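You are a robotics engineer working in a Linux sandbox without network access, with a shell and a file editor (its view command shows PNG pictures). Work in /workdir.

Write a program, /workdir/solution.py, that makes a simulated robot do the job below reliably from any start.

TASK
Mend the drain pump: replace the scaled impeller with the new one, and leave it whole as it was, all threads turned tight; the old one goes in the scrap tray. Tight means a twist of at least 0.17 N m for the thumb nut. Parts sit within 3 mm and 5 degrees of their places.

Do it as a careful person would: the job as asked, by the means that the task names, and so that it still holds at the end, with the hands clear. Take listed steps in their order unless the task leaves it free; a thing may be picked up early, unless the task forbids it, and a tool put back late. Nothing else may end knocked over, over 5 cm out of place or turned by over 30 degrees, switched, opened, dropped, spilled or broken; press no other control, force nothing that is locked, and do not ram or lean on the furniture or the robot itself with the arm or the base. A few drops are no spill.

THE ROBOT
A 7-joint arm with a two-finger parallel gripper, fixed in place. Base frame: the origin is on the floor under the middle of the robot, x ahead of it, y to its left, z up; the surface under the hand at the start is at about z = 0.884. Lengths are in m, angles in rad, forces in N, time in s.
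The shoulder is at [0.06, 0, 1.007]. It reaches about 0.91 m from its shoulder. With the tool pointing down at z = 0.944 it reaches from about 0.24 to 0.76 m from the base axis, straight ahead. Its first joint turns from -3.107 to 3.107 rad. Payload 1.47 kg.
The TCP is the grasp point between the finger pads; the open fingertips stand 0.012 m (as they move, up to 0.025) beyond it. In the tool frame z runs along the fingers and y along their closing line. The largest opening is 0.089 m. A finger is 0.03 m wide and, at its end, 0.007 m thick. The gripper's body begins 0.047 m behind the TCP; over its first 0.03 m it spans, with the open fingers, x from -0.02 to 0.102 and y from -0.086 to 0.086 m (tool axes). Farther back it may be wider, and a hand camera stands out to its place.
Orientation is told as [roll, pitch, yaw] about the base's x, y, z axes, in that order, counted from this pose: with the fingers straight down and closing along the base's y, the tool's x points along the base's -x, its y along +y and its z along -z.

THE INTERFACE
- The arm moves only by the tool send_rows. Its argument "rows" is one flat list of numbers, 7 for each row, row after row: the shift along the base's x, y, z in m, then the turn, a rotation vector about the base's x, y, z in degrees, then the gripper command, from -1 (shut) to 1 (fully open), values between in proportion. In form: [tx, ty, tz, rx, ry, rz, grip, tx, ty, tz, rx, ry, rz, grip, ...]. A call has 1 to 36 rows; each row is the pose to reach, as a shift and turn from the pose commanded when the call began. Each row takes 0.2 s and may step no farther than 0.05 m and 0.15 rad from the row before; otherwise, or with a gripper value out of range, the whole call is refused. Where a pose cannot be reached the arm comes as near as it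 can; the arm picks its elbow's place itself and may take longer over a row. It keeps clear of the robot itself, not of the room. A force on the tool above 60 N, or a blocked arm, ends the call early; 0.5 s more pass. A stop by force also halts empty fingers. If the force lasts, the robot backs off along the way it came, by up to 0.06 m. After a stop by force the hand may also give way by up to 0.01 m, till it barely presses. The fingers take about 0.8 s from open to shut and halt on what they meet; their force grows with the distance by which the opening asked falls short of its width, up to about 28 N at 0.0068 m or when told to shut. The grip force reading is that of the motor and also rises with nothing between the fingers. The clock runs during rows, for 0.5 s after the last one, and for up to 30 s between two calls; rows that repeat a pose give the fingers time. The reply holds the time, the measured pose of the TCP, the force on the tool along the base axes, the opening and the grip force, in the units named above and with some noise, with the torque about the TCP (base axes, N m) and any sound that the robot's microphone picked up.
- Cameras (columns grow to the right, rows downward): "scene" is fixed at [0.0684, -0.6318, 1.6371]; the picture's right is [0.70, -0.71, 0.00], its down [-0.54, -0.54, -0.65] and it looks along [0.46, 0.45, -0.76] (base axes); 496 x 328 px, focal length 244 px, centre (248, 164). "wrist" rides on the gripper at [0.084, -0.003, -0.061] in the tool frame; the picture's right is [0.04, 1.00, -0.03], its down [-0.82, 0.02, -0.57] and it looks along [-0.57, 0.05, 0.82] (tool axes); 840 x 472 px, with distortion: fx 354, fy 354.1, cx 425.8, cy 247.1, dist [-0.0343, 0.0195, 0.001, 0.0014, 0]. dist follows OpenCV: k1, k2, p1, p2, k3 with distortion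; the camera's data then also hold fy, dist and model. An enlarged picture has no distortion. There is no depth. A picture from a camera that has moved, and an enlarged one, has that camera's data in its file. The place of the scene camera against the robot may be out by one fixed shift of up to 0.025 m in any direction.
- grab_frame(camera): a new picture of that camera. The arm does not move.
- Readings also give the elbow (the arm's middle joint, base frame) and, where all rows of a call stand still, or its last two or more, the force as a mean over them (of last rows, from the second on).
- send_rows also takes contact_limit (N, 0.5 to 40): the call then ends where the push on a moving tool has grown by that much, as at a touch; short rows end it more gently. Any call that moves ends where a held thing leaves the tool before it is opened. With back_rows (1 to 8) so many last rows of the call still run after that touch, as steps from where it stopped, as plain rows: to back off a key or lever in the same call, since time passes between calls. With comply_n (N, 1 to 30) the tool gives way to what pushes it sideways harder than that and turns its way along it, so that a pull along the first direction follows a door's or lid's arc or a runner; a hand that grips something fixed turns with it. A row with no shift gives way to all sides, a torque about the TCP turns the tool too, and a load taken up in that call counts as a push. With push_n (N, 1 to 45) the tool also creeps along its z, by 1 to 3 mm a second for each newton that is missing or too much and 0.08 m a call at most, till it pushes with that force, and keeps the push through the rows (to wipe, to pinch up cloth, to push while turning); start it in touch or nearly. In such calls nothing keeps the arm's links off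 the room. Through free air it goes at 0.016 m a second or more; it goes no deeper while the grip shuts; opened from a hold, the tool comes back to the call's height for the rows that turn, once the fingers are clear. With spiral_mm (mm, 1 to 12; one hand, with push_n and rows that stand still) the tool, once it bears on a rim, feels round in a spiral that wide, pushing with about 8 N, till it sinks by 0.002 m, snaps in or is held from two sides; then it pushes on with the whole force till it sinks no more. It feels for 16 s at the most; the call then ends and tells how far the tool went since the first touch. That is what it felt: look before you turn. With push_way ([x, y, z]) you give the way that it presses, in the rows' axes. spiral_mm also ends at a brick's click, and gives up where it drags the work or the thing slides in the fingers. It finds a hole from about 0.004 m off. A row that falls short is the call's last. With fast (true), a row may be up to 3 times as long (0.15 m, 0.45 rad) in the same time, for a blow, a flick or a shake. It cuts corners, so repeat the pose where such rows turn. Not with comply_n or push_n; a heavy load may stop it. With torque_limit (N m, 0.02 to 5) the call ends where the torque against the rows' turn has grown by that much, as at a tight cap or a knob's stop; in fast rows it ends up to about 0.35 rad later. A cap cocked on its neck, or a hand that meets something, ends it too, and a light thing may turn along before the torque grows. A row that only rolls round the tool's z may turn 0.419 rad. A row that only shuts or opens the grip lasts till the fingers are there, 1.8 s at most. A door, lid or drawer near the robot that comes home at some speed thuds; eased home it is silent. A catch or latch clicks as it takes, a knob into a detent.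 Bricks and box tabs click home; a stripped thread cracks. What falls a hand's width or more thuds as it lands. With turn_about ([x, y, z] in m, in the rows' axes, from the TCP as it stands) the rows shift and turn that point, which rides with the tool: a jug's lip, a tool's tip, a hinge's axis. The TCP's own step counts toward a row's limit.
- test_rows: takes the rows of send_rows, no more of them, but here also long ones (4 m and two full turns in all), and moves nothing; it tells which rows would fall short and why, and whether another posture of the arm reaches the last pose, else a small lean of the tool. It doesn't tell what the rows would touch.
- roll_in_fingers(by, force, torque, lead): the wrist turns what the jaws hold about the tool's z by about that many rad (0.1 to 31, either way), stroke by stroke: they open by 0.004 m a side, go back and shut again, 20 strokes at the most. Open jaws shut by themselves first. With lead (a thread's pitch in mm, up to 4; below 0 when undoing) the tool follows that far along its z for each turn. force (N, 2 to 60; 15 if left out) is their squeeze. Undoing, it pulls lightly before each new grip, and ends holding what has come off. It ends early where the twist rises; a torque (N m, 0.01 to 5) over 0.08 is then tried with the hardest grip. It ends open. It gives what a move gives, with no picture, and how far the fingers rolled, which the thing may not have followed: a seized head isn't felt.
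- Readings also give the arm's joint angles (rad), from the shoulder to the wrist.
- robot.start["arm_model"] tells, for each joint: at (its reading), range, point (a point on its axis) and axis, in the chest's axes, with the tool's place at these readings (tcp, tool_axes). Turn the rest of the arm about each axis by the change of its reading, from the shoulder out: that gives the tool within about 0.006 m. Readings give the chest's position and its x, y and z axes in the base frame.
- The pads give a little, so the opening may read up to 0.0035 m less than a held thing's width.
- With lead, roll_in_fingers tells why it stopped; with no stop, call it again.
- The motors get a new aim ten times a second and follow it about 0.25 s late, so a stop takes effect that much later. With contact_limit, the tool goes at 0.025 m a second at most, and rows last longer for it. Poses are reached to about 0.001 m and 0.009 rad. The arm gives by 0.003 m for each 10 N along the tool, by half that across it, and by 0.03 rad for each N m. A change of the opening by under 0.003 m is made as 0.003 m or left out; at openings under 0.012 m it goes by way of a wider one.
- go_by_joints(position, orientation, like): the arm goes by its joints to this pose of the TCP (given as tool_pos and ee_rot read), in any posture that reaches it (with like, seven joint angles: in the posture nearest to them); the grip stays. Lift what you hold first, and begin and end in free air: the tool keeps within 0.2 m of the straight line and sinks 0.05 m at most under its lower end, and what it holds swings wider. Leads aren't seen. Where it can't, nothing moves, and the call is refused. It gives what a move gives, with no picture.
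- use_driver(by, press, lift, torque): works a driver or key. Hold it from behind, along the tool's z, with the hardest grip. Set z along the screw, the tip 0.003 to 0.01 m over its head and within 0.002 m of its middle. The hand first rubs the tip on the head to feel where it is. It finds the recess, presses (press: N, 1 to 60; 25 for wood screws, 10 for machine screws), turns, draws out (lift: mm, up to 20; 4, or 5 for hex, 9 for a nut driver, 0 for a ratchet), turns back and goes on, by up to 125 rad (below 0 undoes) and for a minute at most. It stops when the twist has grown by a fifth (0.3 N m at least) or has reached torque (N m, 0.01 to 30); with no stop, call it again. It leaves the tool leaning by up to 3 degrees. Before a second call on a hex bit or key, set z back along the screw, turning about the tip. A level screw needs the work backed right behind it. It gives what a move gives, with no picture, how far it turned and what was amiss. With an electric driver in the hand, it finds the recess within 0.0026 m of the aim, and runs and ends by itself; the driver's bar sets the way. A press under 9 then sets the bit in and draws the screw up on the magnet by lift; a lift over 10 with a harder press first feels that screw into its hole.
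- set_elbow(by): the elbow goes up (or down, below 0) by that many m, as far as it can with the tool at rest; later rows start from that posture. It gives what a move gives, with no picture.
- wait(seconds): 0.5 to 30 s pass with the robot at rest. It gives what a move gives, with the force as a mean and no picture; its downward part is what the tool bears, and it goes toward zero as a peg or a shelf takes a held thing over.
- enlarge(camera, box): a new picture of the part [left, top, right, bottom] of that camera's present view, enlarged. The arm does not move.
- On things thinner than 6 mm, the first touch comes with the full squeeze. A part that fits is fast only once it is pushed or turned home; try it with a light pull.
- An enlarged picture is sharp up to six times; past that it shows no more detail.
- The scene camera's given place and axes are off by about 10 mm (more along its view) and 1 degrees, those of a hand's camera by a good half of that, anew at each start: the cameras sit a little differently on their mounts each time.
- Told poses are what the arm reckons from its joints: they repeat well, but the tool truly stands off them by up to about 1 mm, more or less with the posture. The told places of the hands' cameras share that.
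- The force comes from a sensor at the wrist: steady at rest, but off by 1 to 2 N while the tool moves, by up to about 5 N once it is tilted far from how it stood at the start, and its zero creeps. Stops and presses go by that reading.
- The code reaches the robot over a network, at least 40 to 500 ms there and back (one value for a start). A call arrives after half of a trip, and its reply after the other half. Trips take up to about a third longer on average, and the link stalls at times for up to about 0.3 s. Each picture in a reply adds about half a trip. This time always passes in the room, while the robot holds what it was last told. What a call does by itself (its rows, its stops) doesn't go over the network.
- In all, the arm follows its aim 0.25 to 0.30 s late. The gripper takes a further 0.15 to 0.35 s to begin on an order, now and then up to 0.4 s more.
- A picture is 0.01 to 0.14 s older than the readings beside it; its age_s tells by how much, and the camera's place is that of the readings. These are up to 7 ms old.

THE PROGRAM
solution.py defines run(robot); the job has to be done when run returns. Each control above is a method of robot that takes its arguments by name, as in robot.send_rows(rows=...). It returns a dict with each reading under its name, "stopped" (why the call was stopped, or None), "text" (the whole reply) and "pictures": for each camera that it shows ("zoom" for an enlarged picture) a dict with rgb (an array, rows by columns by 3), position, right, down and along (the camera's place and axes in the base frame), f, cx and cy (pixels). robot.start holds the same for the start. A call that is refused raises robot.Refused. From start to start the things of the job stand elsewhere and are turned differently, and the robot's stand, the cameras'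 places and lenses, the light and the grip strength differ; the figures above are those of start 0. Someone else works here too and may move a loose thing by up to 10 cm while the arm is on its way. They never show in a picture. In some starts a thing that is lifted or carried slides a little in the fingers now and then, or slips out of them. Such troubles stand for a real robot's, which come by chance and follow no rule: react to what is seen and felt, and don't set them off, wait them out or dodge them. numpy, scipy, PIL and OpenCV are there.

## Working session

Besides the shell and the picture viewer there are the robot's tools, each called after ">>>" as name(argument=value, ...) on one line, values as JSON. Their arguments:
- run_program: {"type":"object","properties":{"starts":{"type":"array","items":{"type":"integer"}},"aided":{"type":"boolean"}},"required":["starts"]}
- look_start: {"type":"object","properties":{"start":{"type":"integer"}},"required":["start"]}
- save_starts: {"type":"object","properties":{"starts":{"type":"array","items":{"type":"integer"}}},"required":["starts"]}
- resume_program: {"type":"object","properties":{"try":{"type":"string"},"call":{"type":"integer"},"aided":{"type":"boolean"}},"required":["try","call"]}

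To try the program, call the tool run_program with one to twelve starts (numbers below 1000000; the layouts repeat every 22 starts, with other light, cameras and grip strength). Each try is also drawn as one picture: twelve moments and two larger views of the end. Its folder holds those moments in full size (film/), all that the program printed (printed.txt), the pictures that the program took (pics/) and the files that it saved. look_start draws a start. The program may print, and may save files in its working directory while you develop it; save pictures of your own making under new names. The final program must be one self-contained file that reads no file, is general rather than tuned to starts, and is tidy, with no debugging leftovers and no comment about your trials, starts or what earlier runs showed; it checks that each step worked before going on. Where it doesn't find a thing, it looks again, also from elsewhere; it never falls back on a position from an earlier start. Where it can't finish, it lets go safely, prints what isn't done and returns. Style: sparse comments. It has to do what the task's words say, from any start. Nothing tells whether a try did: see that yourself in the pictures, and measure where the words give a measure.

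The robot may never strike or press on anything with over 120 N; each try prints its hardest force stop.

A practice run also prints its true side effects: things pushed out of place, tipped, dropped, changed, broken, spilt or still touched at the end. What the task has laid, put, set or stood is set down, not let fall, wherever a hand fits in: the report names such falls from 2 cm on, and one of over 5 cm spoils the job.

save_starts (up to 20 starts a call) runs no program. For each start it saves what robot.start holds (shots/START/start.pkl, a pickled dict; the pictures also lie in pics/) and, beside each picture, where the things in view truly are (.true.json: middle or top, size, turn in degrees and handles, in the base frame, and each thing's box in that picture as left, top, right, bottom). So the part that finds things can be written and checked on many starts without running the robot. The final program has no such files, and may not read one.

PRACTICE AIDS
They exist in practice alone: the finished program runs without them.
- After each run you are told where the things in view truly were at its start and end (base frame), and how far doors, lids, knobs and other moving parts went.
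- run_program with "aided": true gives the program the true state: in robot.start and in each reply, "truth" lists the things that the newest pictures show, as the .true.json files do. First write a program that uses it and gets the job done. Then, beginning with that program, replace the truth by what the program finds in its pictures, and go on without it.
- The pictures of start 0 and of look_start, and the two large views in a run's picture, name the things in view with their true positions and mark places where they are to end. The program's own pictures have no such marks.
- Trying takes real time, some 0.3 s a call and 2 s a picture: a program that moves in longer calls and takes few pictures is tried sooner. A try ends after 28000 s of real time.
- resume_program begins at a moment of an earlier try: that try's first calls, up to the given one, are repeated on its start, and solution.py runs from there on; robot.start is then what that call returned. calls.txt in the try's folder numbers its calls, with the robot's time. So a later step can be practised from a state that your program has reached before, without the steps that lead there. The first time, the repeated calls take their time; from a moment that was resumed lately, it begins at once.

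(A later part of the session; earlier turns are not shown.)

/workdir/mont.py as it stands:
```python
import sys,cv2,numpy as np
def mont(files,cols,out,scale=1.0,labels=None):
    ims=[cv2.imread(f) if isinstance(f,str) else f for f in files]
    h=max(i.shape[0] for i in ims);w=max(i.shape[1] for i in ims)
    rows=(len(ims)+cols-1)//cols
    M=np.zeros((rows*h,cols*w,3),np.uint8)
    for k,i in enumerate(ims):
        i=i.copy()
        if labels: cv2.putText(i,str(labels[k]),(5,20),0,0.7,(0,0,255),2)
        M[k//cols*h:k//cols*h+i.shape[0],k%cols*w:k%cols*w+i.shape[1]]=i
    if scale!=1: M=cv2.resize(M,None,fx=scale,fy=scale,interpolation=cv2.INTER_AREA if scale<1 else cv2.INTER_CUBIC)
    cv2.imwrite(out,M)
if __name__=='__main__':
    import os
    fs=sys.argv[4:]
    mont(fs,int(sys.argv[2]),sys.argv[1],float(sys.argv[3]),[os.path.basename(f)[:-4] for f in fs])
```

```bash
cd /workdir && ls && ls src runs | head -100 && cat src/a_cam.py && cat src/b1_find.py
```

```text
base.py
cal7.pkl
lg.sh
lib.py
log.txt
mont.py
pics
runs
shots
solution.py
src
start0
t_cal.py
t_dim.py
t_free.py
t_lay.py
t_nut.py
tab.py
view
runs:
003_start0
004_start0
005_start0
006_start0
006_start21
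006_start6
006_start9
007_start0
007_start14
007_start20
007_start21
007_start6
007_start9
009_start0
009_start1
009_start10
009_start14
009_start17
009_start20
009_start3
009_start9
010_start0
010_start1
010_start17
010_start3
011_start10
012_start10

src:
a_cam.py
b1_find.py
b2_fit.py
c_arm.py
dbg.py
x_cycle.py
x_nut.py
x_pry.py
x_tight.py
"""Replaces the impeller of the drain pump."""
import itertools

import cv2
import numpy as np
from scipy import ndimage
from scipy.optimize import least_squares
from scipy.spatial.transform import Rotation

UP = np.array([0.0, 0.0, 1.0])
TOOL_DOWN = np.diag([-1.0, 1.0, -1.0])
SHOULDER = np.array([0.06, 0.0, 1.007])


class Trouble(Exception):
    """A step that did not work."""


def wrap(angle, period=2 * np.pi):
    return (angle + period / 2) % period - period / 2


def turned(vector):
    return Rotation.from_rotvec(vector).as_matrix()


def unit(vector):
    return vector / np.linalg.norm(vector, axis=-1, keepdims=True)


def heading(angle):
    return np.array([np.cos(angle), np.sin(angle), 0.0])


def bearing(vector):
    return float(np.arctan2(vector[1], vector[0]))


def at_height(point, z):
    return np.array([point[0], point[1], z], float)


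def apart(a, b):
    return float(np.hypot(a[0] - b[0], a[1] - b[1]))


def tool_axes(yaw, lean=(0.0, 0.0)):
    """The lean is a turn about a level axis, made after the yaw."""
    return turned([*lean, 0.0]) @ turned(UP * yaw) @ TOOL_DOWN


def lean_of(axis):
    """The turn about a level axis that takes the vertical to this axis."""
    return np.arccos(np.clip(axis[2], -1, 1)) * heading(bearing(axis) + np.pi / 2)[:2]


class View:
    """A picture with its camera, corrected by a shift and a turn in the camera's axes."""

    def __init__(self, picture, correction=np.zeros(6)):
        self.picture = picture
        self.rgb = np.asarray(picture["rgb"])
        axes = np.array([picture["right"], picture["down"], picture["along"]], float).T
        axes = Rotation.from_matrix(axes).as_matrix()
        self.eye = np.array(picture["position"], float) + axes @ correction[:3]
        self.axes = axes @ turned(correction[3:])
        self.focal = np.array([picture["f"], picture.get("fy", picture["f"])], float)
        self.centre = np.array([picture["cx"], picture["cy"]], float) - 0.5
        self.dist = np.array(picture.get("dist", np.zeros(5)), float)

    def pixels(self, points):
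        local = (np.asarray(points) - self.eye) @ self.axes
        depth = np.maximum(local[..., 2], 1e-6)
        x, y = np.clip(local[..., 0] / depth, -9, 9), np.clip(local[..., 1] / depth, -9, 9)
        if self.dist.any():
            k1, k2, p1, p2, k3 = self.dist
            r2 = np.minimum(x * x + y * y, 3.5)
            gain = 1 + r2 * (k1 + r2 * (k2 + r2 * k3))
            x, y = (x * gain + 2 * p1 * x * y + p2 * (r2 + 2 * x * x),
                    y * gain + 2 * p2 * x * y + p1 * (r2 + 2 * y * y))
        return np.stack([x, y], -1) * self.focal + self.centre

    def shows(self, pixels, margin=2):
        size = np.array(self.rgb.shape[1::-1])
        return np.all((pixels >= margin) & (pixels <= size - 1 - margin), -1)

    def slide(self, point, z):
        """The point at height z on the line of sight through the given one."""
        ray = point - self.eye
        return self.eye + ray * (z - self.eye[2]) / ray[2]


class Plan:
    """What a view shows of a level square, redrawn as seen from straight above."""

    def __init__(self, view, middle, half, cell):
        self.view, self.cell = view, cell
        n = int(round(half / cell))
        self.corner = np.array(middle, float) - [n * cell, n * cell, 0]
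        x, y = np.meshgrid(*[np.arange(2 * n + 1) * cell] * 2)
        self.points = self.corner + np.stack([x, y, 0 * x], -1)
        pixels = view.pixels(self.points).astype(np.float32)
        self.seen = view.shows(pixels)
        rgb = view.rgb.astype(np.float32)
        blur = 0.4 * cell * view.focal[0] / np.linalg.norm(view.eye - middle)
        if blur > 0.5:
            rgb = cv2.GaussianBlur(rgb, (0, 0), blur)
        self.rgb = cv2.remap(rgb, pixels[..., 0], pixels[..., 1], cv2.INTER_LINEAR,
                             borderMode=cv2.BORDER_REPLICATE)

    def point(self, column, row):
        return self.corner + np.array([column, row, 0]) * self.cell

    def ring_mean(self, image, inner, outer):
        n = int(outer / self.cell) + 1
        radius = np.hypot(*np.mgrid[-n:n + 1, -n:n + 1])
        kernel = np.clip(outer / self.cell + 0.5 - radius, 0, 1)
        if inner > 0:
            kernel *= np.clip(radius - inner / self.cell + 0.5, 0, 1)
        return cv2.filter2D(image.astype(np.float32), -1, (kernel / kernel.sum()).astype(np.float32))

    def peaks(self, score, spacing, least, most=12):
        size = 2 * int(spacing / self.cell) + 1
        rows, columns = np.nonzero((score >= ndimage.maximum_filter(score, size)) & (score > least) & self.seen)
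        order = np.argsort(-score[rows, columns])[:most]
        return [(float(score[rows[i], columns[i]]), self.point(columns[i], rows[i])) for i in order]


def ramp(value, low, high):
    return np.clip((value - low) / (high - low), 0, 1)


# The pump at its usual size: heights are over the board that it stands on.
STUD_CIRCLE = 0.0369
NUT_TOP = 0.1096
BORE_SINK = 0.0005  # the dark of a nut's bore begins this far under its face
BENCH = 0.889  # about where to look for the board


def balanced(view):
    """Gains that make the greys of a view neutral and its light parts about 200."""
    rgb = view.rgb[::3, ::3].reshape(-1, 3).astype(np.float32) + 1
    light = rgb.mean(1)
    grey = (np.ptp(rgb, axis=1) < 0.3 * rgb.max(1)) & (light > np.percentile(light, 50)) & (rgb.max(1) < 253)
    return 200 / np.median(rgb[grey], 0) if grey.sum() > 200 else np.ones(3, np.float32)


def brass(rgb):
    r, g, b = np.moveaxis(rgb + 4, -1, 0)
    return ramp(1 - b / r + 0.3 * ramp(r, 225, 255), 0.25, 0.42) * ramp(g / r, 0.4, 0.5) * ramp(g / r, 1.35, 1.2)


def wood(rgb):
    r, g, b = np.moveaxis(rgb + 4, -1, 0)
    return (ramp(b / r, 0.88, 0.8) * ramp(b / r, 0.22, 0.32) * ramp(g / r, 0.5, 0.58) * ramp(g / r, 1.02, 0.95)
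            * ramp(r, 25, 40) * ramp(r, 230, 200) * ramp(b / g, 1.12, 1.02))


def green(rgb):
    r, g, b = np.moveaxis(rgb + 6, -1, 0)
    return ramp(g / r, 1.2, 1.45) * ramp(g / b, 0.98, 1.1)


def red(rgb):
    r, g, b = np.moveaxis(rgb + 6, -1, 0)
    return ramp(g / r, 0.6, 0.52) * ramp(b / r, 0.62, 0.5)


def pump_bearings(views):
    """Where the board seems to lie round the shoulder, the likeliest place first."""
    vote = 0
    for view in views:
        plan = Plan(view, at_height(SHOULDER, BENCH), 1.0, 0.01)
        rgb = plan.rgb * balanced(view)
        share = np.maximum(plan.ring_mean(plan.seen, 0, 0.2), 0.5)
        board = plan.ring_mean(wood(rgb) * plan.seen, 0, 0.12) + plan.ring_mean(wood(rgb) * plan.seen, 0, 0.27) * 3
        tray = np.minimum(plan.ring_mean(red(rgb) * plan.seen, 0.1, 0.32) * 100, 1)
        vote = vote + board * (1 + tray) / share
    radius = np.linalg.norm((plan.points - SHOULDER)[..., :2], axis=-1)
    plan.seen = (radius > 0.4) & (radius < 0.75)
    return [bearing(point - SHOULDER) for _, point in plan.peaks(vote * plan.seen, 0.2, 0.2, 3)]


def nut_bores(view, middle, half, cell=0.0004):
    """Dark bores with a brass face all round them, as (score, point)."""
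    plan = Plan(view, middle, half, cell)
    light = cv2.GaussianBlur(plan.rgb[..., :2].mean(-1), (0, 0), 0.0009 / cell)
    steps = [np.round(heading(k * np.pi / 6)[:2] * 0.0065 / cell).astype(int) for k in range(12)]
    face = np.min([np.roll(light, step, (0, 1)) for step in steps], 0)
    score = (1 - (light + 3) / (face + 3)) * plan.ring_mean(brass(plan.rgb) * plan.seen, 0.0042, 0.008)
    return plan.peaks(score * (plan.ring_mean(plan.seen, 0, 0.008) > 0.98), 0.008, 0.2)


def bore_middle(view, point):
    for _ in range(2):
        plan = Plan(view, point, 0.006, 0.0001)
        light = cv2.GaussianBlur(plan.rgb[..., :2].mean(-1), (0, 0), 1)
        radius = np.linalg.norm(plan.points - point, axis=-1)
        dark, face = np.percentile(light[radius < 0.002], 30), np.median(light[radius > 0.0045])
        labels, _ = ndimage.label(light <= dark + 0.4 * abs(face - dark))
        bore = labels == np.bincount(labels[radius < 0.002])[1:].argmax() + 1
        hull = cv2.moments(cv2.convexHull(np.argwhere(bore)[:, ::-1].astype(np.float32)))
        if hull["m00"] > 0:
            point = plan.point(hull["m10"] / hull["m00"], hull["m01"] / hull["m00"])
    return point


def find_nuts(view, middle, half, cell=0.0004):
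    """The bores of the pump's three nuts, in turn round their middle, or None."""
    best, found = 0.0, None
    for trio in itertools.combinations(nut_bores(view, middle, half, cell), 3):
        points = np.array([point for _, point in trio])
        sides = np.linalg.norm(points - np.roll(points, 1, 0), axis=1) / (STUD_CIRCLE * 3 ** 0.5)
        score = sum(score for score, _ in trio)
        if abs(sides.mean() - 1) < 0.25 and np.ptp(sides) < 0.1 and score > best:
            best, found = score, points
    if found is None:
        return None
    return np.array(sorted((bore_middle(view, p) for p in found), key=lambda p: bearing(p - found.mean(0))))


def adjust(sightings, correction, bores, touched=None):
    """Fits the camera's error on its mount, and the three bores, to (picture, pixels) pairs."""
    def misfit(x):
        seen = [(View(picture, x[:6]).pixels(x[6:].reshape(3, 3)) - pixels).ravel() for picture, pixels in sightings]
        felt = 0.0 if touched is None else (x[8 + 3 * touched[0]] + BORE_SINK - touched[1]) / 0.0001
        return np.concatenate([x[:3] / 0.007, x[3:6] / 0.012, [felt], *seen])

    fit = least_squares(misfit, np.concatenate([correction, bores.ravel()]), x_scale=0.001)
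    return fit.x[:6], fit.x[6:].reshape(3, 3), float(np.std(fit.fun[7:]))


def matched(found, bores):
    """The found bores in the order of the known ones."""
    return min((np.roll(found, k, 0) for k in range(3)),
               key=lambda trial: np.abs(trial - trial.mean(0) - bores + bores.mean(0)).sum())
```

```bash
cd /workdir && cat src/b2_fit.py && cat src/c_arm.py && cat src/dbg.py
```

```text
class Shape:
    """Solid rods (end, end, radius), rings (middle, radius, facing) and lines, given in mm about the foot."""

    def __init__(self, rods, rings=(), lines=()):
        self.rods = [(np.array(a) / 1000, np.array(b) / 1000, radius / 1000) for a, b, radius in rods]
        self.rings = [(np.array(middle) / 1000, radius / 1000, facing) for middle, radius, facing in rings]
        self.lines = [np.array(ends) / 1000 for ends in lines]

    def contains(self, points):
        inside = np.zeros(points.shape[:-1], bool)
        for a, b, radius in self.rods:
            length = np.linalg.norm(b - a)
            along = (points - a) @ (b - a) / length
            across = np.sum((points - a) ** 2, -1) - along ** 2
            inside |= (along > 0) & (along < length - 0.0002) & (across < (radius - 0.0001) ** 2)
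        return inside

    def outline(self, eye, spacing):
        """The short edges that are seen from the eye, as pairs of ends."""
        def circle(middle, radius, axis):
            u = unit(np.cross(axis, [0.3, 0.9, 0.1]))
            angle = np.linspace(0, 2 * np.pi, max(9, int(2 * np.pi * radius / spacing)))[:, None]
            return middle + radius * (np.cos(angle) * u + np.sin(angle) * np.cross(axis, u))

        def line(a, b):
            return np.linspace(a, b, 2 + int(np.linalg.norm(b - a) / spacing))

        curves = [line(*ends) for ends in self.lines]
        curves += [circle(middle, radius, UP) for middle, radius, facing in self.rings
                   if facing * (eye - middle)[2] > 0]
        for a, b, radius in self.rods:
            side = radius * unit(np.cross(b - a, eye - a))
            curves += [circle(a, radius, unit(b - a)), circle(b, radius, unit(b - a)),
                       line(a + side, b + side), line(a - side, b - side)]
        edges = np.concatenate([np.stack([curve[:-1], curve[1:]], 1) for curve in curves])
        ray = unit(eye - edges[:, 0])[:, None] * np.geomspace(0.0007, 0.07, 20)[:, None]
        return edges[~self.contains(edges[:, :1] + ray).any(1)]


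class Edges:
    """The thinned edges of a view, with their directions doubled so that dark and light sides count alike."""

    def __init__(self, view, middle, hidden=None):
        self.view, self.hidden, self.blurred = view, hidden, {}
        self.pixel = (middle - view.eye) @ view.axes[:, 2] / view.focal[0]
        sigma = max(0.8, 0.00018 / self.pixel)
        shade = cv2.GaussianBlur(np.log(view.rgb.astype(np.float32) + 20), (0, 0), sigma)
        dy, dx = np.gradient(shade, axis=(0, 1))
        way = np.stack([(dx * dx - dy * dy).mean(-1), 2 * (dx * dy).mean(-1)], -1) * 2 * np.pi * sigma ** 2
        power = np.linalg.norm(way, axis=-1).astype(np.float32)
        angle = np.arctan2(way[..., 1], way[..., 0]).astype(np.float32) / 2
        rows, columns = np.indices(power.shape, np.float32)
        ridge = np.all([power >= cv2.remap(power, columns + k * np.cos(angle), rows + k * np.sin(angle),
                                           cv2.INTER_LINEAR) for k in (-1, 1)], 0)
        self.way = (way * (ridge * power / (power ** 2 + 0.09 ** 4))[..., None]).astype(np.float32)

    def field(self, width):
        if width not in self.blurred:
            sigma = max(0.8, width / self.pixel)
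            way = cv2.GaussianBlur(self.way, (0, 0), sigma) * np.float32(sigma * 2.5)
            self.blurred[width] = way / (1 + np.sum(way ** 2, -1, keepdims=True) ** 2 / 3) ** 0.25
        return self.blurred[width]

    def visible(self, shape, size, foot, axes, spacing):
        """The shape's edges in sight, from its foot, and what share of them the hand and the frame leave."""
        edges = size * shape.outline(axes.T @ (self.view.eye - foot) / size, spacing) @ axes.T
        pixels = self.view.pixels(foot + edges.mean(1))
        shown = self.view.shows(pixels)
        if self.hidden is not None:
            shown[shown] = ~self.hidden[tuple(pixels[shown].astype(int).T[::-1])]
        return edges[shown], shown.mean()

    def match(self, edges, feet, width):
        """What share of the edges is found, for each of these places."""
        span = np.diff(self.view.pixels(feet.mean(0) + edges), axis=1)[:, 0]
        length = np.linalg.norm(span, axis=1) + 1e-9
        way = np.stack([span[:, 1] ** 2 - span[:, 0] ** 2, -2 * span[:, 0] * span[:, 1]], -1) / length[:, None]
        pixels = self.view.pixels(feet[:, None] + edges.mean(1)).astype(np.float32)
        found = cv2.remap(self.field(width), pixels[..., 0], pixels[..., 1], cv2.INTER_LINEAR)
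        return np.einsum("fek,ek->f", found, way) / length.sum()

    def search(self, shape, size, foot, stances, half, step):
        """The best (score, foot, axes) on a level grid round the foot."""
        ticks = np.arange(-int(half / step), int(half / step) + 1) * step
        feet = foot + np.array([(x, y, 0.0) for x in ticks for y in ticks])
        best = 0.0, foot, stances[0]
        for axes in stances:
            edges, share = self.visible(shape, size, foot, axes, max(0.001, 2 * step))
            if share > 0.3:
                scores = self.match(edges, feet, max(0.0003, 0.7 * step))
                if scores.max() > best[0]:
                    best = float(scores.max()), feet[scores.argmax()], axes
        return best

    def fit(self, shape, size, foot, axes, half, swing=0.0):
        """Narrows down the place of a shape, and its turn about the vertical if that may swing."""
        for step in (0.001, 0.0003, 0.0001):
            turn = step / 0.025
            stances = [turned(UP * k * turn) @ axes for k in range(-int(swing / turn), int(swing / turn) + 1)]
            score, foot, axes = self.search(shape, size, foot, stances, half, step)
            half, swing = 1.3 * step, min(swing, turn)
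        return score, foot, axes


WIDEST = 0.089
FINGER = 0.0244  # from the TCP to the tips of nearly shut fingers
ROLL_LIMIT = 2.75
UPRIGHT = np.zeros(2)
GIVE = 0.0003  # of the arm along the tool, for each newton


def reach(z, lean=0.0):
    """How far from the shoulder's axis the tips get at this height, when they lean outward."""
    hand, offset, span = 0.2712, 0.076, 0.639
    rise = z + hand * np.cos(lean) - offset * np.sin(lean) - SHOULDER[2]
    return np.sqrt(span ** 2 - rise ** 2) + hand * np.sin(lean) + offset * np.cos(lean)


def outward(point):
    return heading(bearing(point - SHOULDER))


def in_reach(point, lean=UPRIGHT):
    out = outward(point)
    return point - out * max(0.0, apart(point, SHOULDER) - reach(point[2], lean[0] * out[1] - lean[1] * out[0]))


def lean_to_reach(point):
    needed = next((a for a in np.arange(0, 0.7, 0.02) if reach(point[2], a) >= apart(point, SHOULDER)), 0.7)
    return needed * np.cross(outward(point), UP)[:2]


class Arm:
    """Moves the fingertips. A pose is their place, the yaw counted on through whole turns, and the lean."""

    def __init__(self, robot):
        self.robot, self.reading = robot, robot.start
        self.pose, self.width = self._felt(0.0), WIDEST
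        self.free_readings = 1
        self.correction = np.zeros(6)
        self.lens = robot.start["pictures"]["wrist"]
        view = View(self.lens)
        self.camera_place = self.axes.T @ (view.eye - self.tip)
        self.camera_axes = self.axes.T @ view.axes

    @property
    def axes(self):
        return Rotation.from_euler("xyz", self.reading["ee_rot"]).as_matrix() @ TOOL_DOWN

    @property
    def tip(self):
        return np.array(self.reading["tool_pos"], float) + FINGER * self.axes[:, 2]

    @property
    def aim(self):
        return self.pose[:3].copy()

    @property
    def yaw(self):
        return self.pose[3]

    @property
    def force(self):
        return np.array(self.reading.get("mean force", self.reading["wrist_force"]), float)

    @property
    def opening(self):
        return self.reading["opening"]

    @property
    def roll(self):
        return self.reading["joint angles"][6]

    def yaw_for(self, roll, place=None):
        """The yaw at which the last joint stands at about this angle."""
        joints = self.reading["joint angles"]
        level = np.pi + bearing(self.aim - SHOULDER)
        level = self.yaw + joints[6] + wrap(level - self.yaw - joints[6])
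        swing = 0.0 if place is None else wrap(bearing(place - SHOULDER) - bearing(self.aim - SHOULDER))
        return level + swing - roll

    def go(self, *legs, **options):
        """Runs straight legs; tells whether they were run to their end."""
        steps = []
        here, width = self.pose, self.width
        for leg in legs:
            lean = leg.get("lean", UPRIGHT if np.linalg.norm(here[4:]) < 0.015 else here[4:])
            there = np.array([*leg.get("to", here[:3]), leg.get("yaw", here[3]), *lean])
            width = leg.get("width", width)
            change = there - here
            tilt = np.linalg.norm(change[4:])
            count = max(1, int(np.ceil(max(
                (np.linalg.norm(change[:3]) + FINGER * tilt) / leg.get("step", 0.04),
                np.hypot(change[3], 2 * tilt) / leg.get("turn", 0.38 if options.get("fast") else 0.13)))))
            steps += [(here + change * k / count, width) for k in range(1, count + 1)]
            steps += [(there, width)] * leg.get("hold", 0)
            here = there
        return all(self._send(steps[first:first + 36], options) for first in range(0, len(steps), 36))

    def grip(self, width, hold=0):
        self._send([(self.pose, width)] * (1 + hold), {})
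        return self.opening

    def _felt(self, near_yaw):
        lean = lean_of(-self.axes[:, 2])
        yaw = bearing(-turned([*lean, 0.0]).T @ self.axes[:, 0])
        return np.array([*self.tip, near_yaw + wrap(yaw - near_yaw), *lean])

    def _send(self, steps, options):
        before = tool_axes(self.yaw, self.pose[4:])
        rows = []
        for pose, width in steps:
            axes = tool_axes(pose[3], pose[4:])
            rows += [*(pose[:3] - self.aim - FINGER * (axes - before)[:, 2]),
                     *Rotation.from_matrix(axes @ before.T).as_rotvec(degrees=True),
                     np.clip(2 * width / WIDEST - 1, -1, 1)]
        unrolled = self.yaw + self.roll - bearing(self.aim)
        self.reading = self.robot.send_rows(rows=[round(float(x), 7) for x in rows], **options)
        whole = not self.reading["stopped"] and "out of reach" not in self.reading["text"]
        pose, self.width = steps[-1]
        felt = self._felt(unrolled - self.roll + bearing(self.tip))
        moved = np.linalg.norm(pose[:3] - self.aim) > 0.002 or abs(pose[3] - self.yaw) > 0.3
        # After a stop or a push the commanded pose is unknown: it is learnt again from readings in free air.
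        if not whole or "push_n" in options:
            self.pose, self.free_readings = felt, 0
            self.pose[2] -= GIVE * max(self.force[2], 0) * ("push_n" in options)
        elif moved and np.linalg.norm(self.force) < 1.5:
            self.free_readings += 1
            self.pose = pose + (felt - pose) / min(self.free_readings + 0.3, 4)
        else:
            self.pose = pose
        return whole

    def go_upright(self, place, yaw):
        """Goes by the joints into the posture with the elbow on top."""
        roll = wrap(np.pi + bearing(place) - yaw)
        self.reading = self.robot.go_by_joints(
            position=[float(x) for x in place + FINGER * UP], orientation=[0.0, 0.0, float(wrap(yaw))],
            like=[bearing(place), 0.0, 0.0, 1.4, 0.0, 1.7, float(roll)])
        self.pose = np.array([*place, yaw, 0.0, 0.0])

    def look(self, camera="wrist"):
        picture = self.robot.grab_frame(camera=camera)["pictures"][camera]
        return View(picture, self.correction) if camera == "wrist" else View(picture)

    def look_at(self, point, radius):
        """An enlarged view of the ball of this radius round the point."""
        right, down, along = (self.axes @ self.camera_axes).T
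        view = View(dict(self.lens, position=self.tip + self.axes @ self.camera_place,
                         right=right, down=down, along=along), self.correction)
        size = np.array(view.rgb.shape[1::-1])
        half = np.clip(view.focal[0] * radius / ((point - view.eye) @ view.axes[:, 2]), 40, size[1] / 2)
        middle = np.clip(view.pixels(point), half, size - half)
        box = [int(x) for x in (*(middle - half), *(middle + half))]
        return View(self.robot.enlarge(camera="wrist", box=box)["pictures"]["zoom"], self.correction)

import pickle as _pk, time as _tm, sys as _sys
np.set_printoptions(precision=4, suppress=True, linewidth=200)
_log = open('log.txt', 'w', buffering=1)
def dbg(*a): print(*a, file=_log)
class Spy:
    def __init__(s, r):
        s.r = r; s.start = r.start; s.Refused = r.Refused; s.n = 0; s.truth = r.start.get('truth'); s.arm = None; s.last = r.start
    def __getattr__(s, name):
        def call(**kw):
            f = _sys._getframe(1); names = []
            while f and f.f_code.co_name != 'run':
                if isinstance(f.f_locals.get('self'), Arm): s.arm = f.f_locals['self']
                elif not f.f_code.co_name.startswith('<'): names.append(f.f_code.co_name)
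                f = f.f_back
            try: r = getattr(s.r, name)(**kw)
            except s.Refused as e:
                dbg('REFUSED', name, e); raise
            s.n += 1; who = '<'.join(names[:2])
            if r.get('pictures'):
                s.truth = r.get('truth'); pic = list(r['pictures'].values())[0]; pic['n'] = s.n
                small = dict(pic, rgb=cv2.imencode('.png', pic['rgb'])[1])
                _pk.dump(dict(pic=small, truth=s.truth, who=who, tip=s.arm.tip, axes=s.arm.axes, corr=s.arm.correction, opening=s.arm.opening, tag=getattr(Spy, 'tag', ''), info=getattr(Spy, 'info', None)), open('v%03d.pkl' % s.n, 'wb'))
                dbg('#%d' % s.n, name, who, getattr(Spy, 'tag', ''))
            else:
                o = {k: v for k, v in kw.items() if k not in ('rows', 'like', 'position', 'orientation')}
                extra = [l[:110] for l in r['text'].split('\n') if not l.startswith(('t:', 'tool_pos', 'ee_rot', 'wrist_f', 'mean f', 'ft_t', 'opening', 'grip_f', 'joint', 'elbow', 'chest'))]
                dbg('#%d t%.0f' % (s.n, r['t']), who, '' if name == 'send_rows' else name, o or '', 'p %.1f %.1f %.1f' % tuple(np.array(r['tool_pos']) * 1e3 - [0, 0, 24.4]), 'r %.3f %.3f %.2f' % tuple(r['ee_rot']),
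                    ('M' if 'mean force' in r else 'F') + ' %.1f %.1f %.1f' % tuple(r.get('mean force', r['wrist_force'])), 'Tz %.2f' % r['ft_torque'][2], 'o %.1f g%.0f' % (r['opening'] * 1e3, r['grip_force']), 'q %.1f %.2f' % (r['joint angles'][2], r['joint angles'][6]), *extra)
            return r
        return call
    def tr(s, *names):
        dbg('   TRUTH', *['%s %s y%d t%d;' % (t['name'], t['centre'], t['yaw'], t['tilt']) for t in s.truth or [] if t['name'] in names])
```

```bash
cd /workdir && cat src/x_cycle.py && cat t_dim.py lib.py lg.sh
```

```text
def clutter(plan):
    shade = cv2.GaussianBlur(np.log(plan.rgb + 15), (0, 0), 0.0025 / plan.cell)
    shade = 2 * shade - shade.mean(-1, keepdims=True)
    return np.sqrt(sum(np.gradient(shade, axis=a) ** 2 for a in (0, 1)).mean(-1)) / plan.cell > 22

def run(robot):
    robot=Spy(robot); a=Arm(robot)
    try: cycle(robot,a)
    except Trouble as e:
        dbg('TROUBLE',e); print('TROUBLE',e); Spy.tag='trouble'; a.look(); a.look_at(a.tip-UP*0.02,0.06)
        a.go(dict(to=in_reach(at_height(a.aim,1.1)),hold=2)); a.look(); robot.tr('thumb nut','pump motor','clamp plate','pump housing','shaft cap','scaled impeller','new impeller')

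def cycle(robot,a):
    az=pump_bearings([View(p) for p in robot.start['pictures'].values()])[0]
    a.go_upright(at_height(SHOULDER+heading(az)*0.41,1.17),az+0.4)
    Spy.tag='over'; over=a.look(); B=find_nuts(over,at_height(SHOULDER+heading(az)*0.6,1.0),0.22,0.0008)
    if B is None: raise Trouble('no pump')
    sg=[]
    for q,back,up in ((2.6,0.06,0.10),(1.3,0.03,0.03),(0,-0.02,0.06),(-1.3,0.03,0.05),(-2.6,-0.005,0.03)):
        c=B.mean(0); y=a.yaw_for(q,c); a.go(dict(to=in_reach(c-heading(y)*back+UP*up),yaw=y,hold=1),fast=True)
        Spy.tag='cal'; v=a.look_at(c,0.066); F=find_nuts(v,c,0.08)
        if F is None: dbg('miss'); continue
        sg.append((v.picture,v.pixels(matched(F,B))))
        if len(sg)>1: a.correction,B,e=adjust(sg,a.correction,B); dbg('CAL',a.correction,e)
    k=int(np.argmin([apart(b,SHOULDER) for b in B])); n=B[k]
    def lower(z,limit=2,step=0.002):
        return not a.go(dict(to=at_height(a.goal,z),step=step),contact_limit=limit)
    a.go(dict(to=in_reach(n+UP*0.022),width=0.008,yaw=a.yaw_for(-1.3)),fast=True); a.goal=n
    if not lower(n[2]-0.03,3): raise Trouble('no touch')
    a.go(dict(to=a.aim-UP*0.001,hold=2))
    a.correction,B,e=adjust(sg,a.correction,B,(k,a.tip[2])); dbg('CAL',a.correction,e)
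    N=B+UP*BORE_SINK; c=N.mean(0); s=np.mean([apart(n,c) for n in N])/STUD_CIRCLE; z0=N[:,2].min()-NUT_TOP*s
    T=lambda name:np.array([t.get('centre',t.get('top')) for t in robot.truth if t['name']==name] or [t.get('centre',t.get('top')) for t in robot.start['truth'] if t['name']==name])
    H=lambda h:z0+h*s
    far=lambda:max(N,key=lambda n:apart(n,SHOULDER))
    py=bearing(far()-c); dbg('SCALE',s,z0,[t['foot_top_z'] for t in robot.start['truth'] if t['name']=='new impeller'][0],N[:,2])
    def travel(p,yaw,hang=0.0,width=None,lean=UPRIGHT):
        z=max(H(0.125)+hang,p[2]); w={} if width is None else dict(width=width)
        if a.aim[2]<z-0.003: a.go(dict(to=in_reach(at_height(a.aim,z)),lean=UPRIGHT))
        a.go(dict(to=in_reach(at_height(p,z)),yaw=yaw,**w),dict(to=p,lean=lean,step=0.03,hold=1),fast=True)
    def snap(tag,P,rad): Spy.tag=tag; Spy.info=dict(c=c,s=s,z0=z0,py=py,P=P); return a.look_at(P,rad)
    need=apart(far(),SHOULDER)-(reach(H(0.125))-0.004)
    if need>0.002:
        p=at_height(c-heading(py)*0.054*s,H(0.052)); y=a.yaw_for(0,p); y+=wrap(py+np.pi-y)
        travel(at_height(p,H(0.125)),y,width=0.034); snap('outlet',at_height(c,H(0.08)),0.07)
        a.goal=p
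        if lower(p[2],4,0.005): raise Trouble('outlet')
        a.grip(0,2); d=-outward(far())*min(need+0.002,0.042)
        a.go(dict(to=p+UP*0.0012,hold=2))
        for f in (0.3,0.65,1): a.go(dict(to=p+UP*0.0012+d*f,step=0.004))
        a.go(dict(to=a.tip,hold=2)); a.grip(0.034); a.go(dict(to=at_height(a.aim,H(0.135))))
        y=a.yaw_for(1.3,c); travel(c+d+UP*0.03,y,width=0.089)
        N=find_nuts(snap('slid',c+d,0.066),c+d-UP*BORE_SINK,0.08)+UP*BORE_SINK; dbg('SLID',d,N.mean(0)-c,wrap(bearing(far()-N.mean(0))-py)); c=N.mean(0); py=bearing(far()-c)
    plan=Plan(View(over.picture,a.correction),at_height(c,z0),0.34,0.002)
    room=ndimage.distance_transform_edt(plan.seen&~ndimage.binary_opening(clutter(plan),np.ones((2,2))))*plan.cell
    D=lambda p:np.linalg.norm((plan.points-p)[...,:2],axis=-1)
    def spot(radius):
        nonlocal room
        val=np.minimum(room-radius,0.045)-0.05*D(c)-(D(c)<0.135+radius)-(D(c)>0.27)-(D(SHOULDER)>min(0.62,apart(c,SHOULDER)+0.02))-(D(T('pump scrap')[0])<0.1+2*radius)
        p=plan.points.reshape(-1,3)[val.argmax()]; room=np.minimum(room,D(p)-radius); dbg('SPOT',p,val.max()); return p
    def held(tag,w):
        if abs(a.opening-w*s)>0.0045: raise Trouble('lost '+tag)
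    def park(tag,p,hang,w,rad,lean=UPRIGHT):
        held(tag,w); y=a.yaw_for(2.5,p)
        travel(at_height(p,z0+hang+0.016),y,hang,lean=lean); held(tag,w)
        snap('low '+tag,a.tip-UP*hang*0.3,rad); a.goal=p
        if not lower(z0+hang-0.02): raise Trouble('no floor')
        z=a.tip[2]; dbg('DROP',tag,round((z-z0-hang)*1e3,1)); a.grip(w+0.012); g=a.tip
        a.go(dict(to=in_reach(a.aim+UP*0.035,lean),hold=1)); snap('parked '+tag,g,rad)
        return g,y
    def pick(tag,name,g,y,w,rad):
        travel(g+UP*0.03,y,width=0.06); snap('before '+tag,g,rad); a.look()
        t=min(T(name),key=lambda t:apart(t,g))
        if apart(t,g)>(0.012 if tag=='unit' else 0.005): dbg('MOVED',name,t,g); raise Trouble('moved '+tag)
        a.go(dict(to=g+UP*0.014,width=w+0.012,hold=2)); a.goal=g
        if lower(g[2],4,0.004): dbg('early touch')
        a.grip(0,2); held(tag,w); snap('picked '+tag,a.tip,rad)
    unit=spot(0.06); nuts=[]
    def stroke(p,start,by,dz=0,**o):
        y0=a.yaw_for(start,p)
        a.go(dict(width=0.031,hold=1),dict(yaw=y0,to=p),fast=True); a.grip(0)
        return a.go(dict(yaw=y0+by,to=p+UP*dz,**({'turn':o.pop('turn')} if 'turn' in o else {})),**o)
    for n in N:
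        p=at_height(n,H(0.104)+0.0016)
        travel(p+UP*0.012,a.yaw_for(2.7,p),width=0.031); a.goal=p
        if lower(p[2],4,0.004): raise Trouble('nut approach')
        for k in range(10):
            stroke(p,2.7,5.4,0.0005,fast=True)
            if k>=4:
                a.go(dict(to=p+UP*0.003,hold=2))
                if a.force[2]>-2: break
                a.go(dict(to=p))
        else: raise Trouble('nut stays')
        a.go(dict(to=p+UP*0.014,step=0.004),contact_limit=4)
        a.go(dict(to=in_reach(p+UP*0.03),hold=1)); snap('held nut',a.tip-UP*0.012,0.035)
        nuts.append(park('nut',spot(0.015),0.018,0.023,0.03))
    def side(k=1):
        y=a.yaw_for(1.05*k,c); return y+wrap(py+np.pi+np.pi/3-y,2*np.pi/3)
    def survey(tag,h):
        for y in (a.yaw_for(2.3,c),side(1)):
            travel(in_reach(at_height(c,H(0.125))),y,width=0.07); snap(tag,at_height(c,H(h)),0.06)
        snap(tag+' near',at_height(c,H(h)),0.025); robot.tr('pump motor')
    def take(tag,h,w,hang,rad):
        survey('with '+tag,h); a.goal=c
        a.go(dict(to=at_height(c,H(h)+0.016),width=w+0.012,hold=2))
        if lower(H(h),4,0.003): a.go(dict(to=at_height(c,a.aim[2]+0.001)))
        a.grip(0,2); held(tag,w); snap('gripped '+tag,a.tip,rad); g=at_height(c,a.aim[2])
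        for k in range(1,6): a.go(dict(to=g+UP*0.0015*k,hold=2))
        snap('raised '+tag,a.tip-UP*0.01,0.06); robot.tr('pump motor')
        if a.force[2]<-8: raise Trouble('stuck '+tag)
        a.go(dict(to=at_height(c,H(0.1)+hang),step=0.006,hold=2)); snap('held '+tag,a.tip-UP*0.02,0.06)
        return g
    def fit(tag,g,w,hang,entry,push,rad):
        travel(at_height(g,H(0.1)+hang),side(1),hang-0.015); held(tag,w); snap('over '+tag,a.tip-UP*0.02,0.06)
        a.go(dict(to=g+UP*(entry+0.004),step=0.005,hold=1)); snap('entry '+tag,a.tip-UP*0.008,rad); a.goal=g
        lower(g[2]-0.002,3); dbg('FIT',tag,round((a.tip[2]-g[2])*1e3,1))
        a.go(dict(hold=12),push_n=push); dbg('FIT',tag,round((a.tip[2]-g[2])*1e3,1))
        if a.tip[2]-g[2]>0.003:
            snap('stuck '+tag,a.tip-UP*0.008,rad); a.go(dict(hold=5),push_n=push,spiral_mm=3); dbg('FIT',tag,round((a.tip[2]-g[2])*1e3,1))
        if a.tip[2]-g[2]>0.003:
            y=a.yaw; d=0.08 if tag=='unit' else 0.5; a.go(dict(yaw=y+d,turn=d/5),dict(yaw=y-d,turn=d/5),dict(yaw=y,turn=d/5),push_n=push); dbg('FIT',tag,round((a.tip[2]-g[2])*1e3,1))
        if a.tip[2]-g[2]>0.004: raise Trouble('fit '+tag)
        a.grip(w+0.012); a.go(dict(to=a.aim+UP*0.025,hold=1)); snap('fitted '+tag,g,rad); robot.tr('pump motor','clamp plate','pump housing','shaft cap','new impeller')
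    gu=take('unit',0.0975,0.026,0.054,0.06); U=park('unit',unit,0.053*s,0.026,0.06)
    gc=take('cap',0.0705,0.012,0.003,0.025); Cp=park('cap',spot(0.015),0.0025,0.012,0.025)
    gi=take('old',0.0625,0.012,0.014,0.03)
    t=at_height(T('pump scrap')[0],z0+0.04); t=t-outward(t)*0.012; park('old',t,0.02,0.012,0.03,lean_to_reach(t))
    g=at_height(T('new impeller')[0],z0+gi[2]-H(0.049)); y=max((a.yaw_for(q,g) for q in (2.6,2,-2,-2.6)),key=lambda y:-heading(y)@(g-c))
    travel(in_reach(g+UP*0.03),y,width=0.06); Spy.tag='new'; a.look(); robot.tr('new impeller')
    if apart(T('new impeller')[0],g)>0.003: dbg('MOVED new'); g=at_height(T('new impeller')[0],g[2]); travel(in_reach(g+UP*0.03),y)
    v=snap('new',g,0.03); pl=Plan(v,at_height(g,H(0.019)),0.012,0.0001); L=pl.rgb[...,1]
    sc=pl.ring_mean(L,0.003,0.0055)-pl.ring_mean(L,0,0.0025); sc[np.linalg.norm((pl.points-g)[...,:2],axis=-1)>0.003]=-99
    h=pl.peaks(sc,0.01,-50)[0][1]; dbg('HUB',h-g); g=at_height(h,g[2])
    pick('new','new impeller',g,y,0.012,0.03); fit('new',gi,0.012,0.014,0.032,5,0.03)
    pick('cap','shaft cap',*Cp,0.012,0.025); fit('cap',gc,0.012,0.003,0.013,12,0.025)
    pick('unit','clamp plate',*U,0.026,0.06); fit('unit',gu,0.026,0.054,0.02,8,0.06)
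    survey('closed',0.09)
    for n,P in zip(N,nuts):
        pick('nut','thumb nut',*P,0.023,0.03); p=at_height(n,H(0.104)+0.0016); y=a.yaw_for(-2.6,p)
        travel(in_reach(p+UP*0.025),y,0.02); held('nut',0.023); snap('over nut',a.tip-UP*0.015,0.035)
        a.go(dict(to=p+UP*0.01,hold=1)); a.goal=p; lower(p[2]-0.001,2); dbg('NUT',round((a.tip[2]-p[2])*1e3,1))
        if a.tip[2]-p[2]>0.003: a.go(dict(hold=5),push_n=4,spiral_mm=3); dbg('NUT',round((a.tip[2]-p[2])*1e3,1))
        a.go(dict(to=p-UP*0.0003,yaw=a.yaw-5.2),fast=True)
        for k in range(11):
            if k<3: stroke(p,-2.6,-5.2,-0.0005,fast=True)
            elif not stroke(p,-2.6,-4.3,-0.0004,turn=0.12,torque_limit=0.08): break
            if k in (0,2): snap('screwing',a.tip-UP*0.012,0.025)
        snap('snug',a.tip-UP*0.012,0.025); robot.tr('pump motor'); a.grip(0,2)
        stroke(p,-1,-0.02)
        for k in range(25):
            a.go(dict(yaw=a.yaw-0.04,hold=2))
            if abs(a.reading['ft_torque'][2])>0.25: break
        a.grip(0.031); a.go(dict(to=p+UP*0.02,hold=1)); snap('tight',p,0.03); robot.tr('pump motor')
    survey('done',0.09)
for f in ('a_cam','b1_find','b2_fit'): exec(open(f'src/{f}.py').read())
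from lib import *
import sys,time
def post(r,a,b,x=0,y=0): return ((x,y,a),(x,y,b),r)
W=[heading(k*2*np.pi/3) for k in range(3)]
def ears(w,l,r,z):
    out=[]
    for u in W:
        v=np.cross(UP,u);P=[u*a+v*b+UP*z for a,b in((r,w),(l,w),(l,-w),(r,-w))];out+=list(zip(P,P[1:]))
    return out
M=dict(
 nut=(lambda p:Shape([post(p[0],p[1],p[2]),post(p[3],p[4],p[1])],[((0,0,p[6]),p[5],1)]),[12,17.3,26,7.5,0.3,2.9,26.4]),
 cap=(lambda p:Shape([post(p[0],p[1],p[2])],[((0,0,p[4]),p[3],1)]),[6.4,0.3,12.5,5.3,14]),
 new=(lambda p:Shape([post(p[0],p[1],p[2]),post(p[3],p[2],p[4])],[((0,0,p[6]),p[5],1)]),[19,0.2,2.5,6.4,18.7,3,19]),
 unit=(lambda p:Shape([post(p[0],p[1],p[2]),post(p[3],p[2],p[4]),post(p[5],p[4],p[6]),post(p[7],p[6],p[8]),((-20,0,p[13]),(-p[14],0,p[13]),p[15])],[((0,0,p[16]),p[9],1)]+[(u*p[17]+UP*p[4],p[10],1) for u in W],ears(p[11],p[12],25,p[4])),[26,0.5,34,26.5,37.8,17.5,51.3,13.2,58.3,9.5,2.9,8,46,15,62,8.5,58.6,36.9]),
 motor=(lambda p:Shape([post(p[0],p[1],p[2]),post(p[3],p[2],p[4]),post(19,49,51.5),post(6.4,51.5,68)]+[post(p[5],p[2],p[6],*u[:2]*p[7]) for u in W]),[45,41,45.2,22,47,2,93,36.9]))
def draw(v,sh,s,foot,axes,im=None,col=(255,0,255)):
    im=v.rgb[...,::-1].copy() if im is None else im
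    e=foot+s*sh.outline(axes.T@(v.eye-foot)/s,0.001)@axes.T
    for p in v.pixels(e.mean(1)): cv2.circle(im,tuple(int(x) for x in np.round(p*16)),16,col,-1,cv2.LINE_AA,4)
    return im
def cases(k):
    out=[]
    for st in (9,17,20,10):
        for d in loadall(f'009_start{st}',lambda d:d['tag'] in (('with cap','with old') if k=='motor' else ('before '+k,'parked '+k,'with unit' if k=='unit' else '-')) and 'dist' not in d['pic'])[-4:]:
            i=d['info'];name=dict(nut='thumb nut',cap='shaft cap',new='new impeller',unit='pump housing',motor='pump motor')[k]
            t=min([t for t in d['truth'] if t['name']==name],key=lambda t:apart(t['centre'],i['P']));z=t['foot_top_z'][0]
            z=min((i['z0'],i['z0']-0.009,i['z0']+0.0452*i['s']),key=lambda a:abs(a-z));v=View(d['pic'],d['corr']);foot=at_height(i['P'],z)
            out.append([Edges(v,foot+UP*0.02),i['s'],foot,turned(UP*np.radians(t['yaw']+90)),d])
    return out
if __name__=='__main__':
  ims=[]
  for k in sys.argv[1:]:
    mk,p=M[k];p=np.array(p,float);C=cases(k);t=time.time()
    for it in range(3):
        R=[c[0].fit(mk(p),c[1],c[2],c[3],0.004,0.05*(k in('unit','motor'))) for c in C]
        if it==2: break
        def sc(p): sh=mk(p); return np.mean([c[0].match(c[0].visible(sh,c[1],r[1],r[2],0.0012)[0],r[1][None],0.0003)[0] for c,r in zip(C,R)])
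        for j in range(len(p)):
            D=np.arange(-4,5)*(0.4 if it==0 else 0.1);p[j]+=D[np.argmax([sc(p+d*np.eye(len(p))[j]) for d in D])]
    print(k,p.round(1),'\n',np.round([r[0] for r in R],2),'\n',[tuple(np.round(c[4]['axes'].T@(r[1]-c[2])*1e3,1)[:2].tolist()) for c,r in zip(C,R)],round(time.time()-t))
    ims+=[draw(c[0].view,mk(p),c[1],r[1],r[2])[::-1,::-1][:,160:680] for c,r in list(zip(C,R))[1::len(C)//2+(len(C)>4)][:2]]
  mont(ims,4,'view/a.png',0.9)
import pickle,glob,cv2,numpy as np
from mont import mont
np.set_printoptions(precision=4,suppress=True,linewidth=200)
def load(f):
    d=pickle.load(open(f,'rb')); d['pic']['rgb']=cv2.imdecode(d['pic']['rgb'],1); d['f']=f; return d
def loadall(run,pred=lambda d:True):
    out=[]
    for f in sorted(glob.glob(f'runs/{run}/v*.pkl')):
        d=pickle.load(open(f,'rb'))
        if pred(d): d['pic']['rgb']=cv2.imdecode(d['pic']['rgb'],1); d['f']=f; out.append(d)
    return out
def img(d): return cv2.rotate(d['pic']['rgb'][...,::-1].copy(),cv2.ROTATE_180)
def show(ds,cols,scale,out='view/a.png'): mont([img(d) for d in ds],cols,out,scale,[d['f'][5:-4].replace('start','')+' '+d['tag'] for d in ds])
#!/bin/bash
# lg.sh run from to [exclude]
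awk -v a=$2 -v b=$3 '/^#/{n=substr($1,2)+0} n>=a&&n<=b' runs/$1/log.txt | grep -v "enlarge\|grab_fr\|${4:-zzzz}" | sed "s/<cycle//; s/ cycle / /; s/{'fast': True}/f/; s/'contact_limit': /cl/; s/'torque_limit': /tl/; s/'push_n': /push/; s/ r [-0-9.]* [-0-9.]* / y/; s/ q [-0-9.]* [-0-9.]*//; s/stopped in row \([0-9]*\): the \(force\|torque\|twist\).*/STOP\1/; s/  */ /g" | cut -c1-${W:-150}
```

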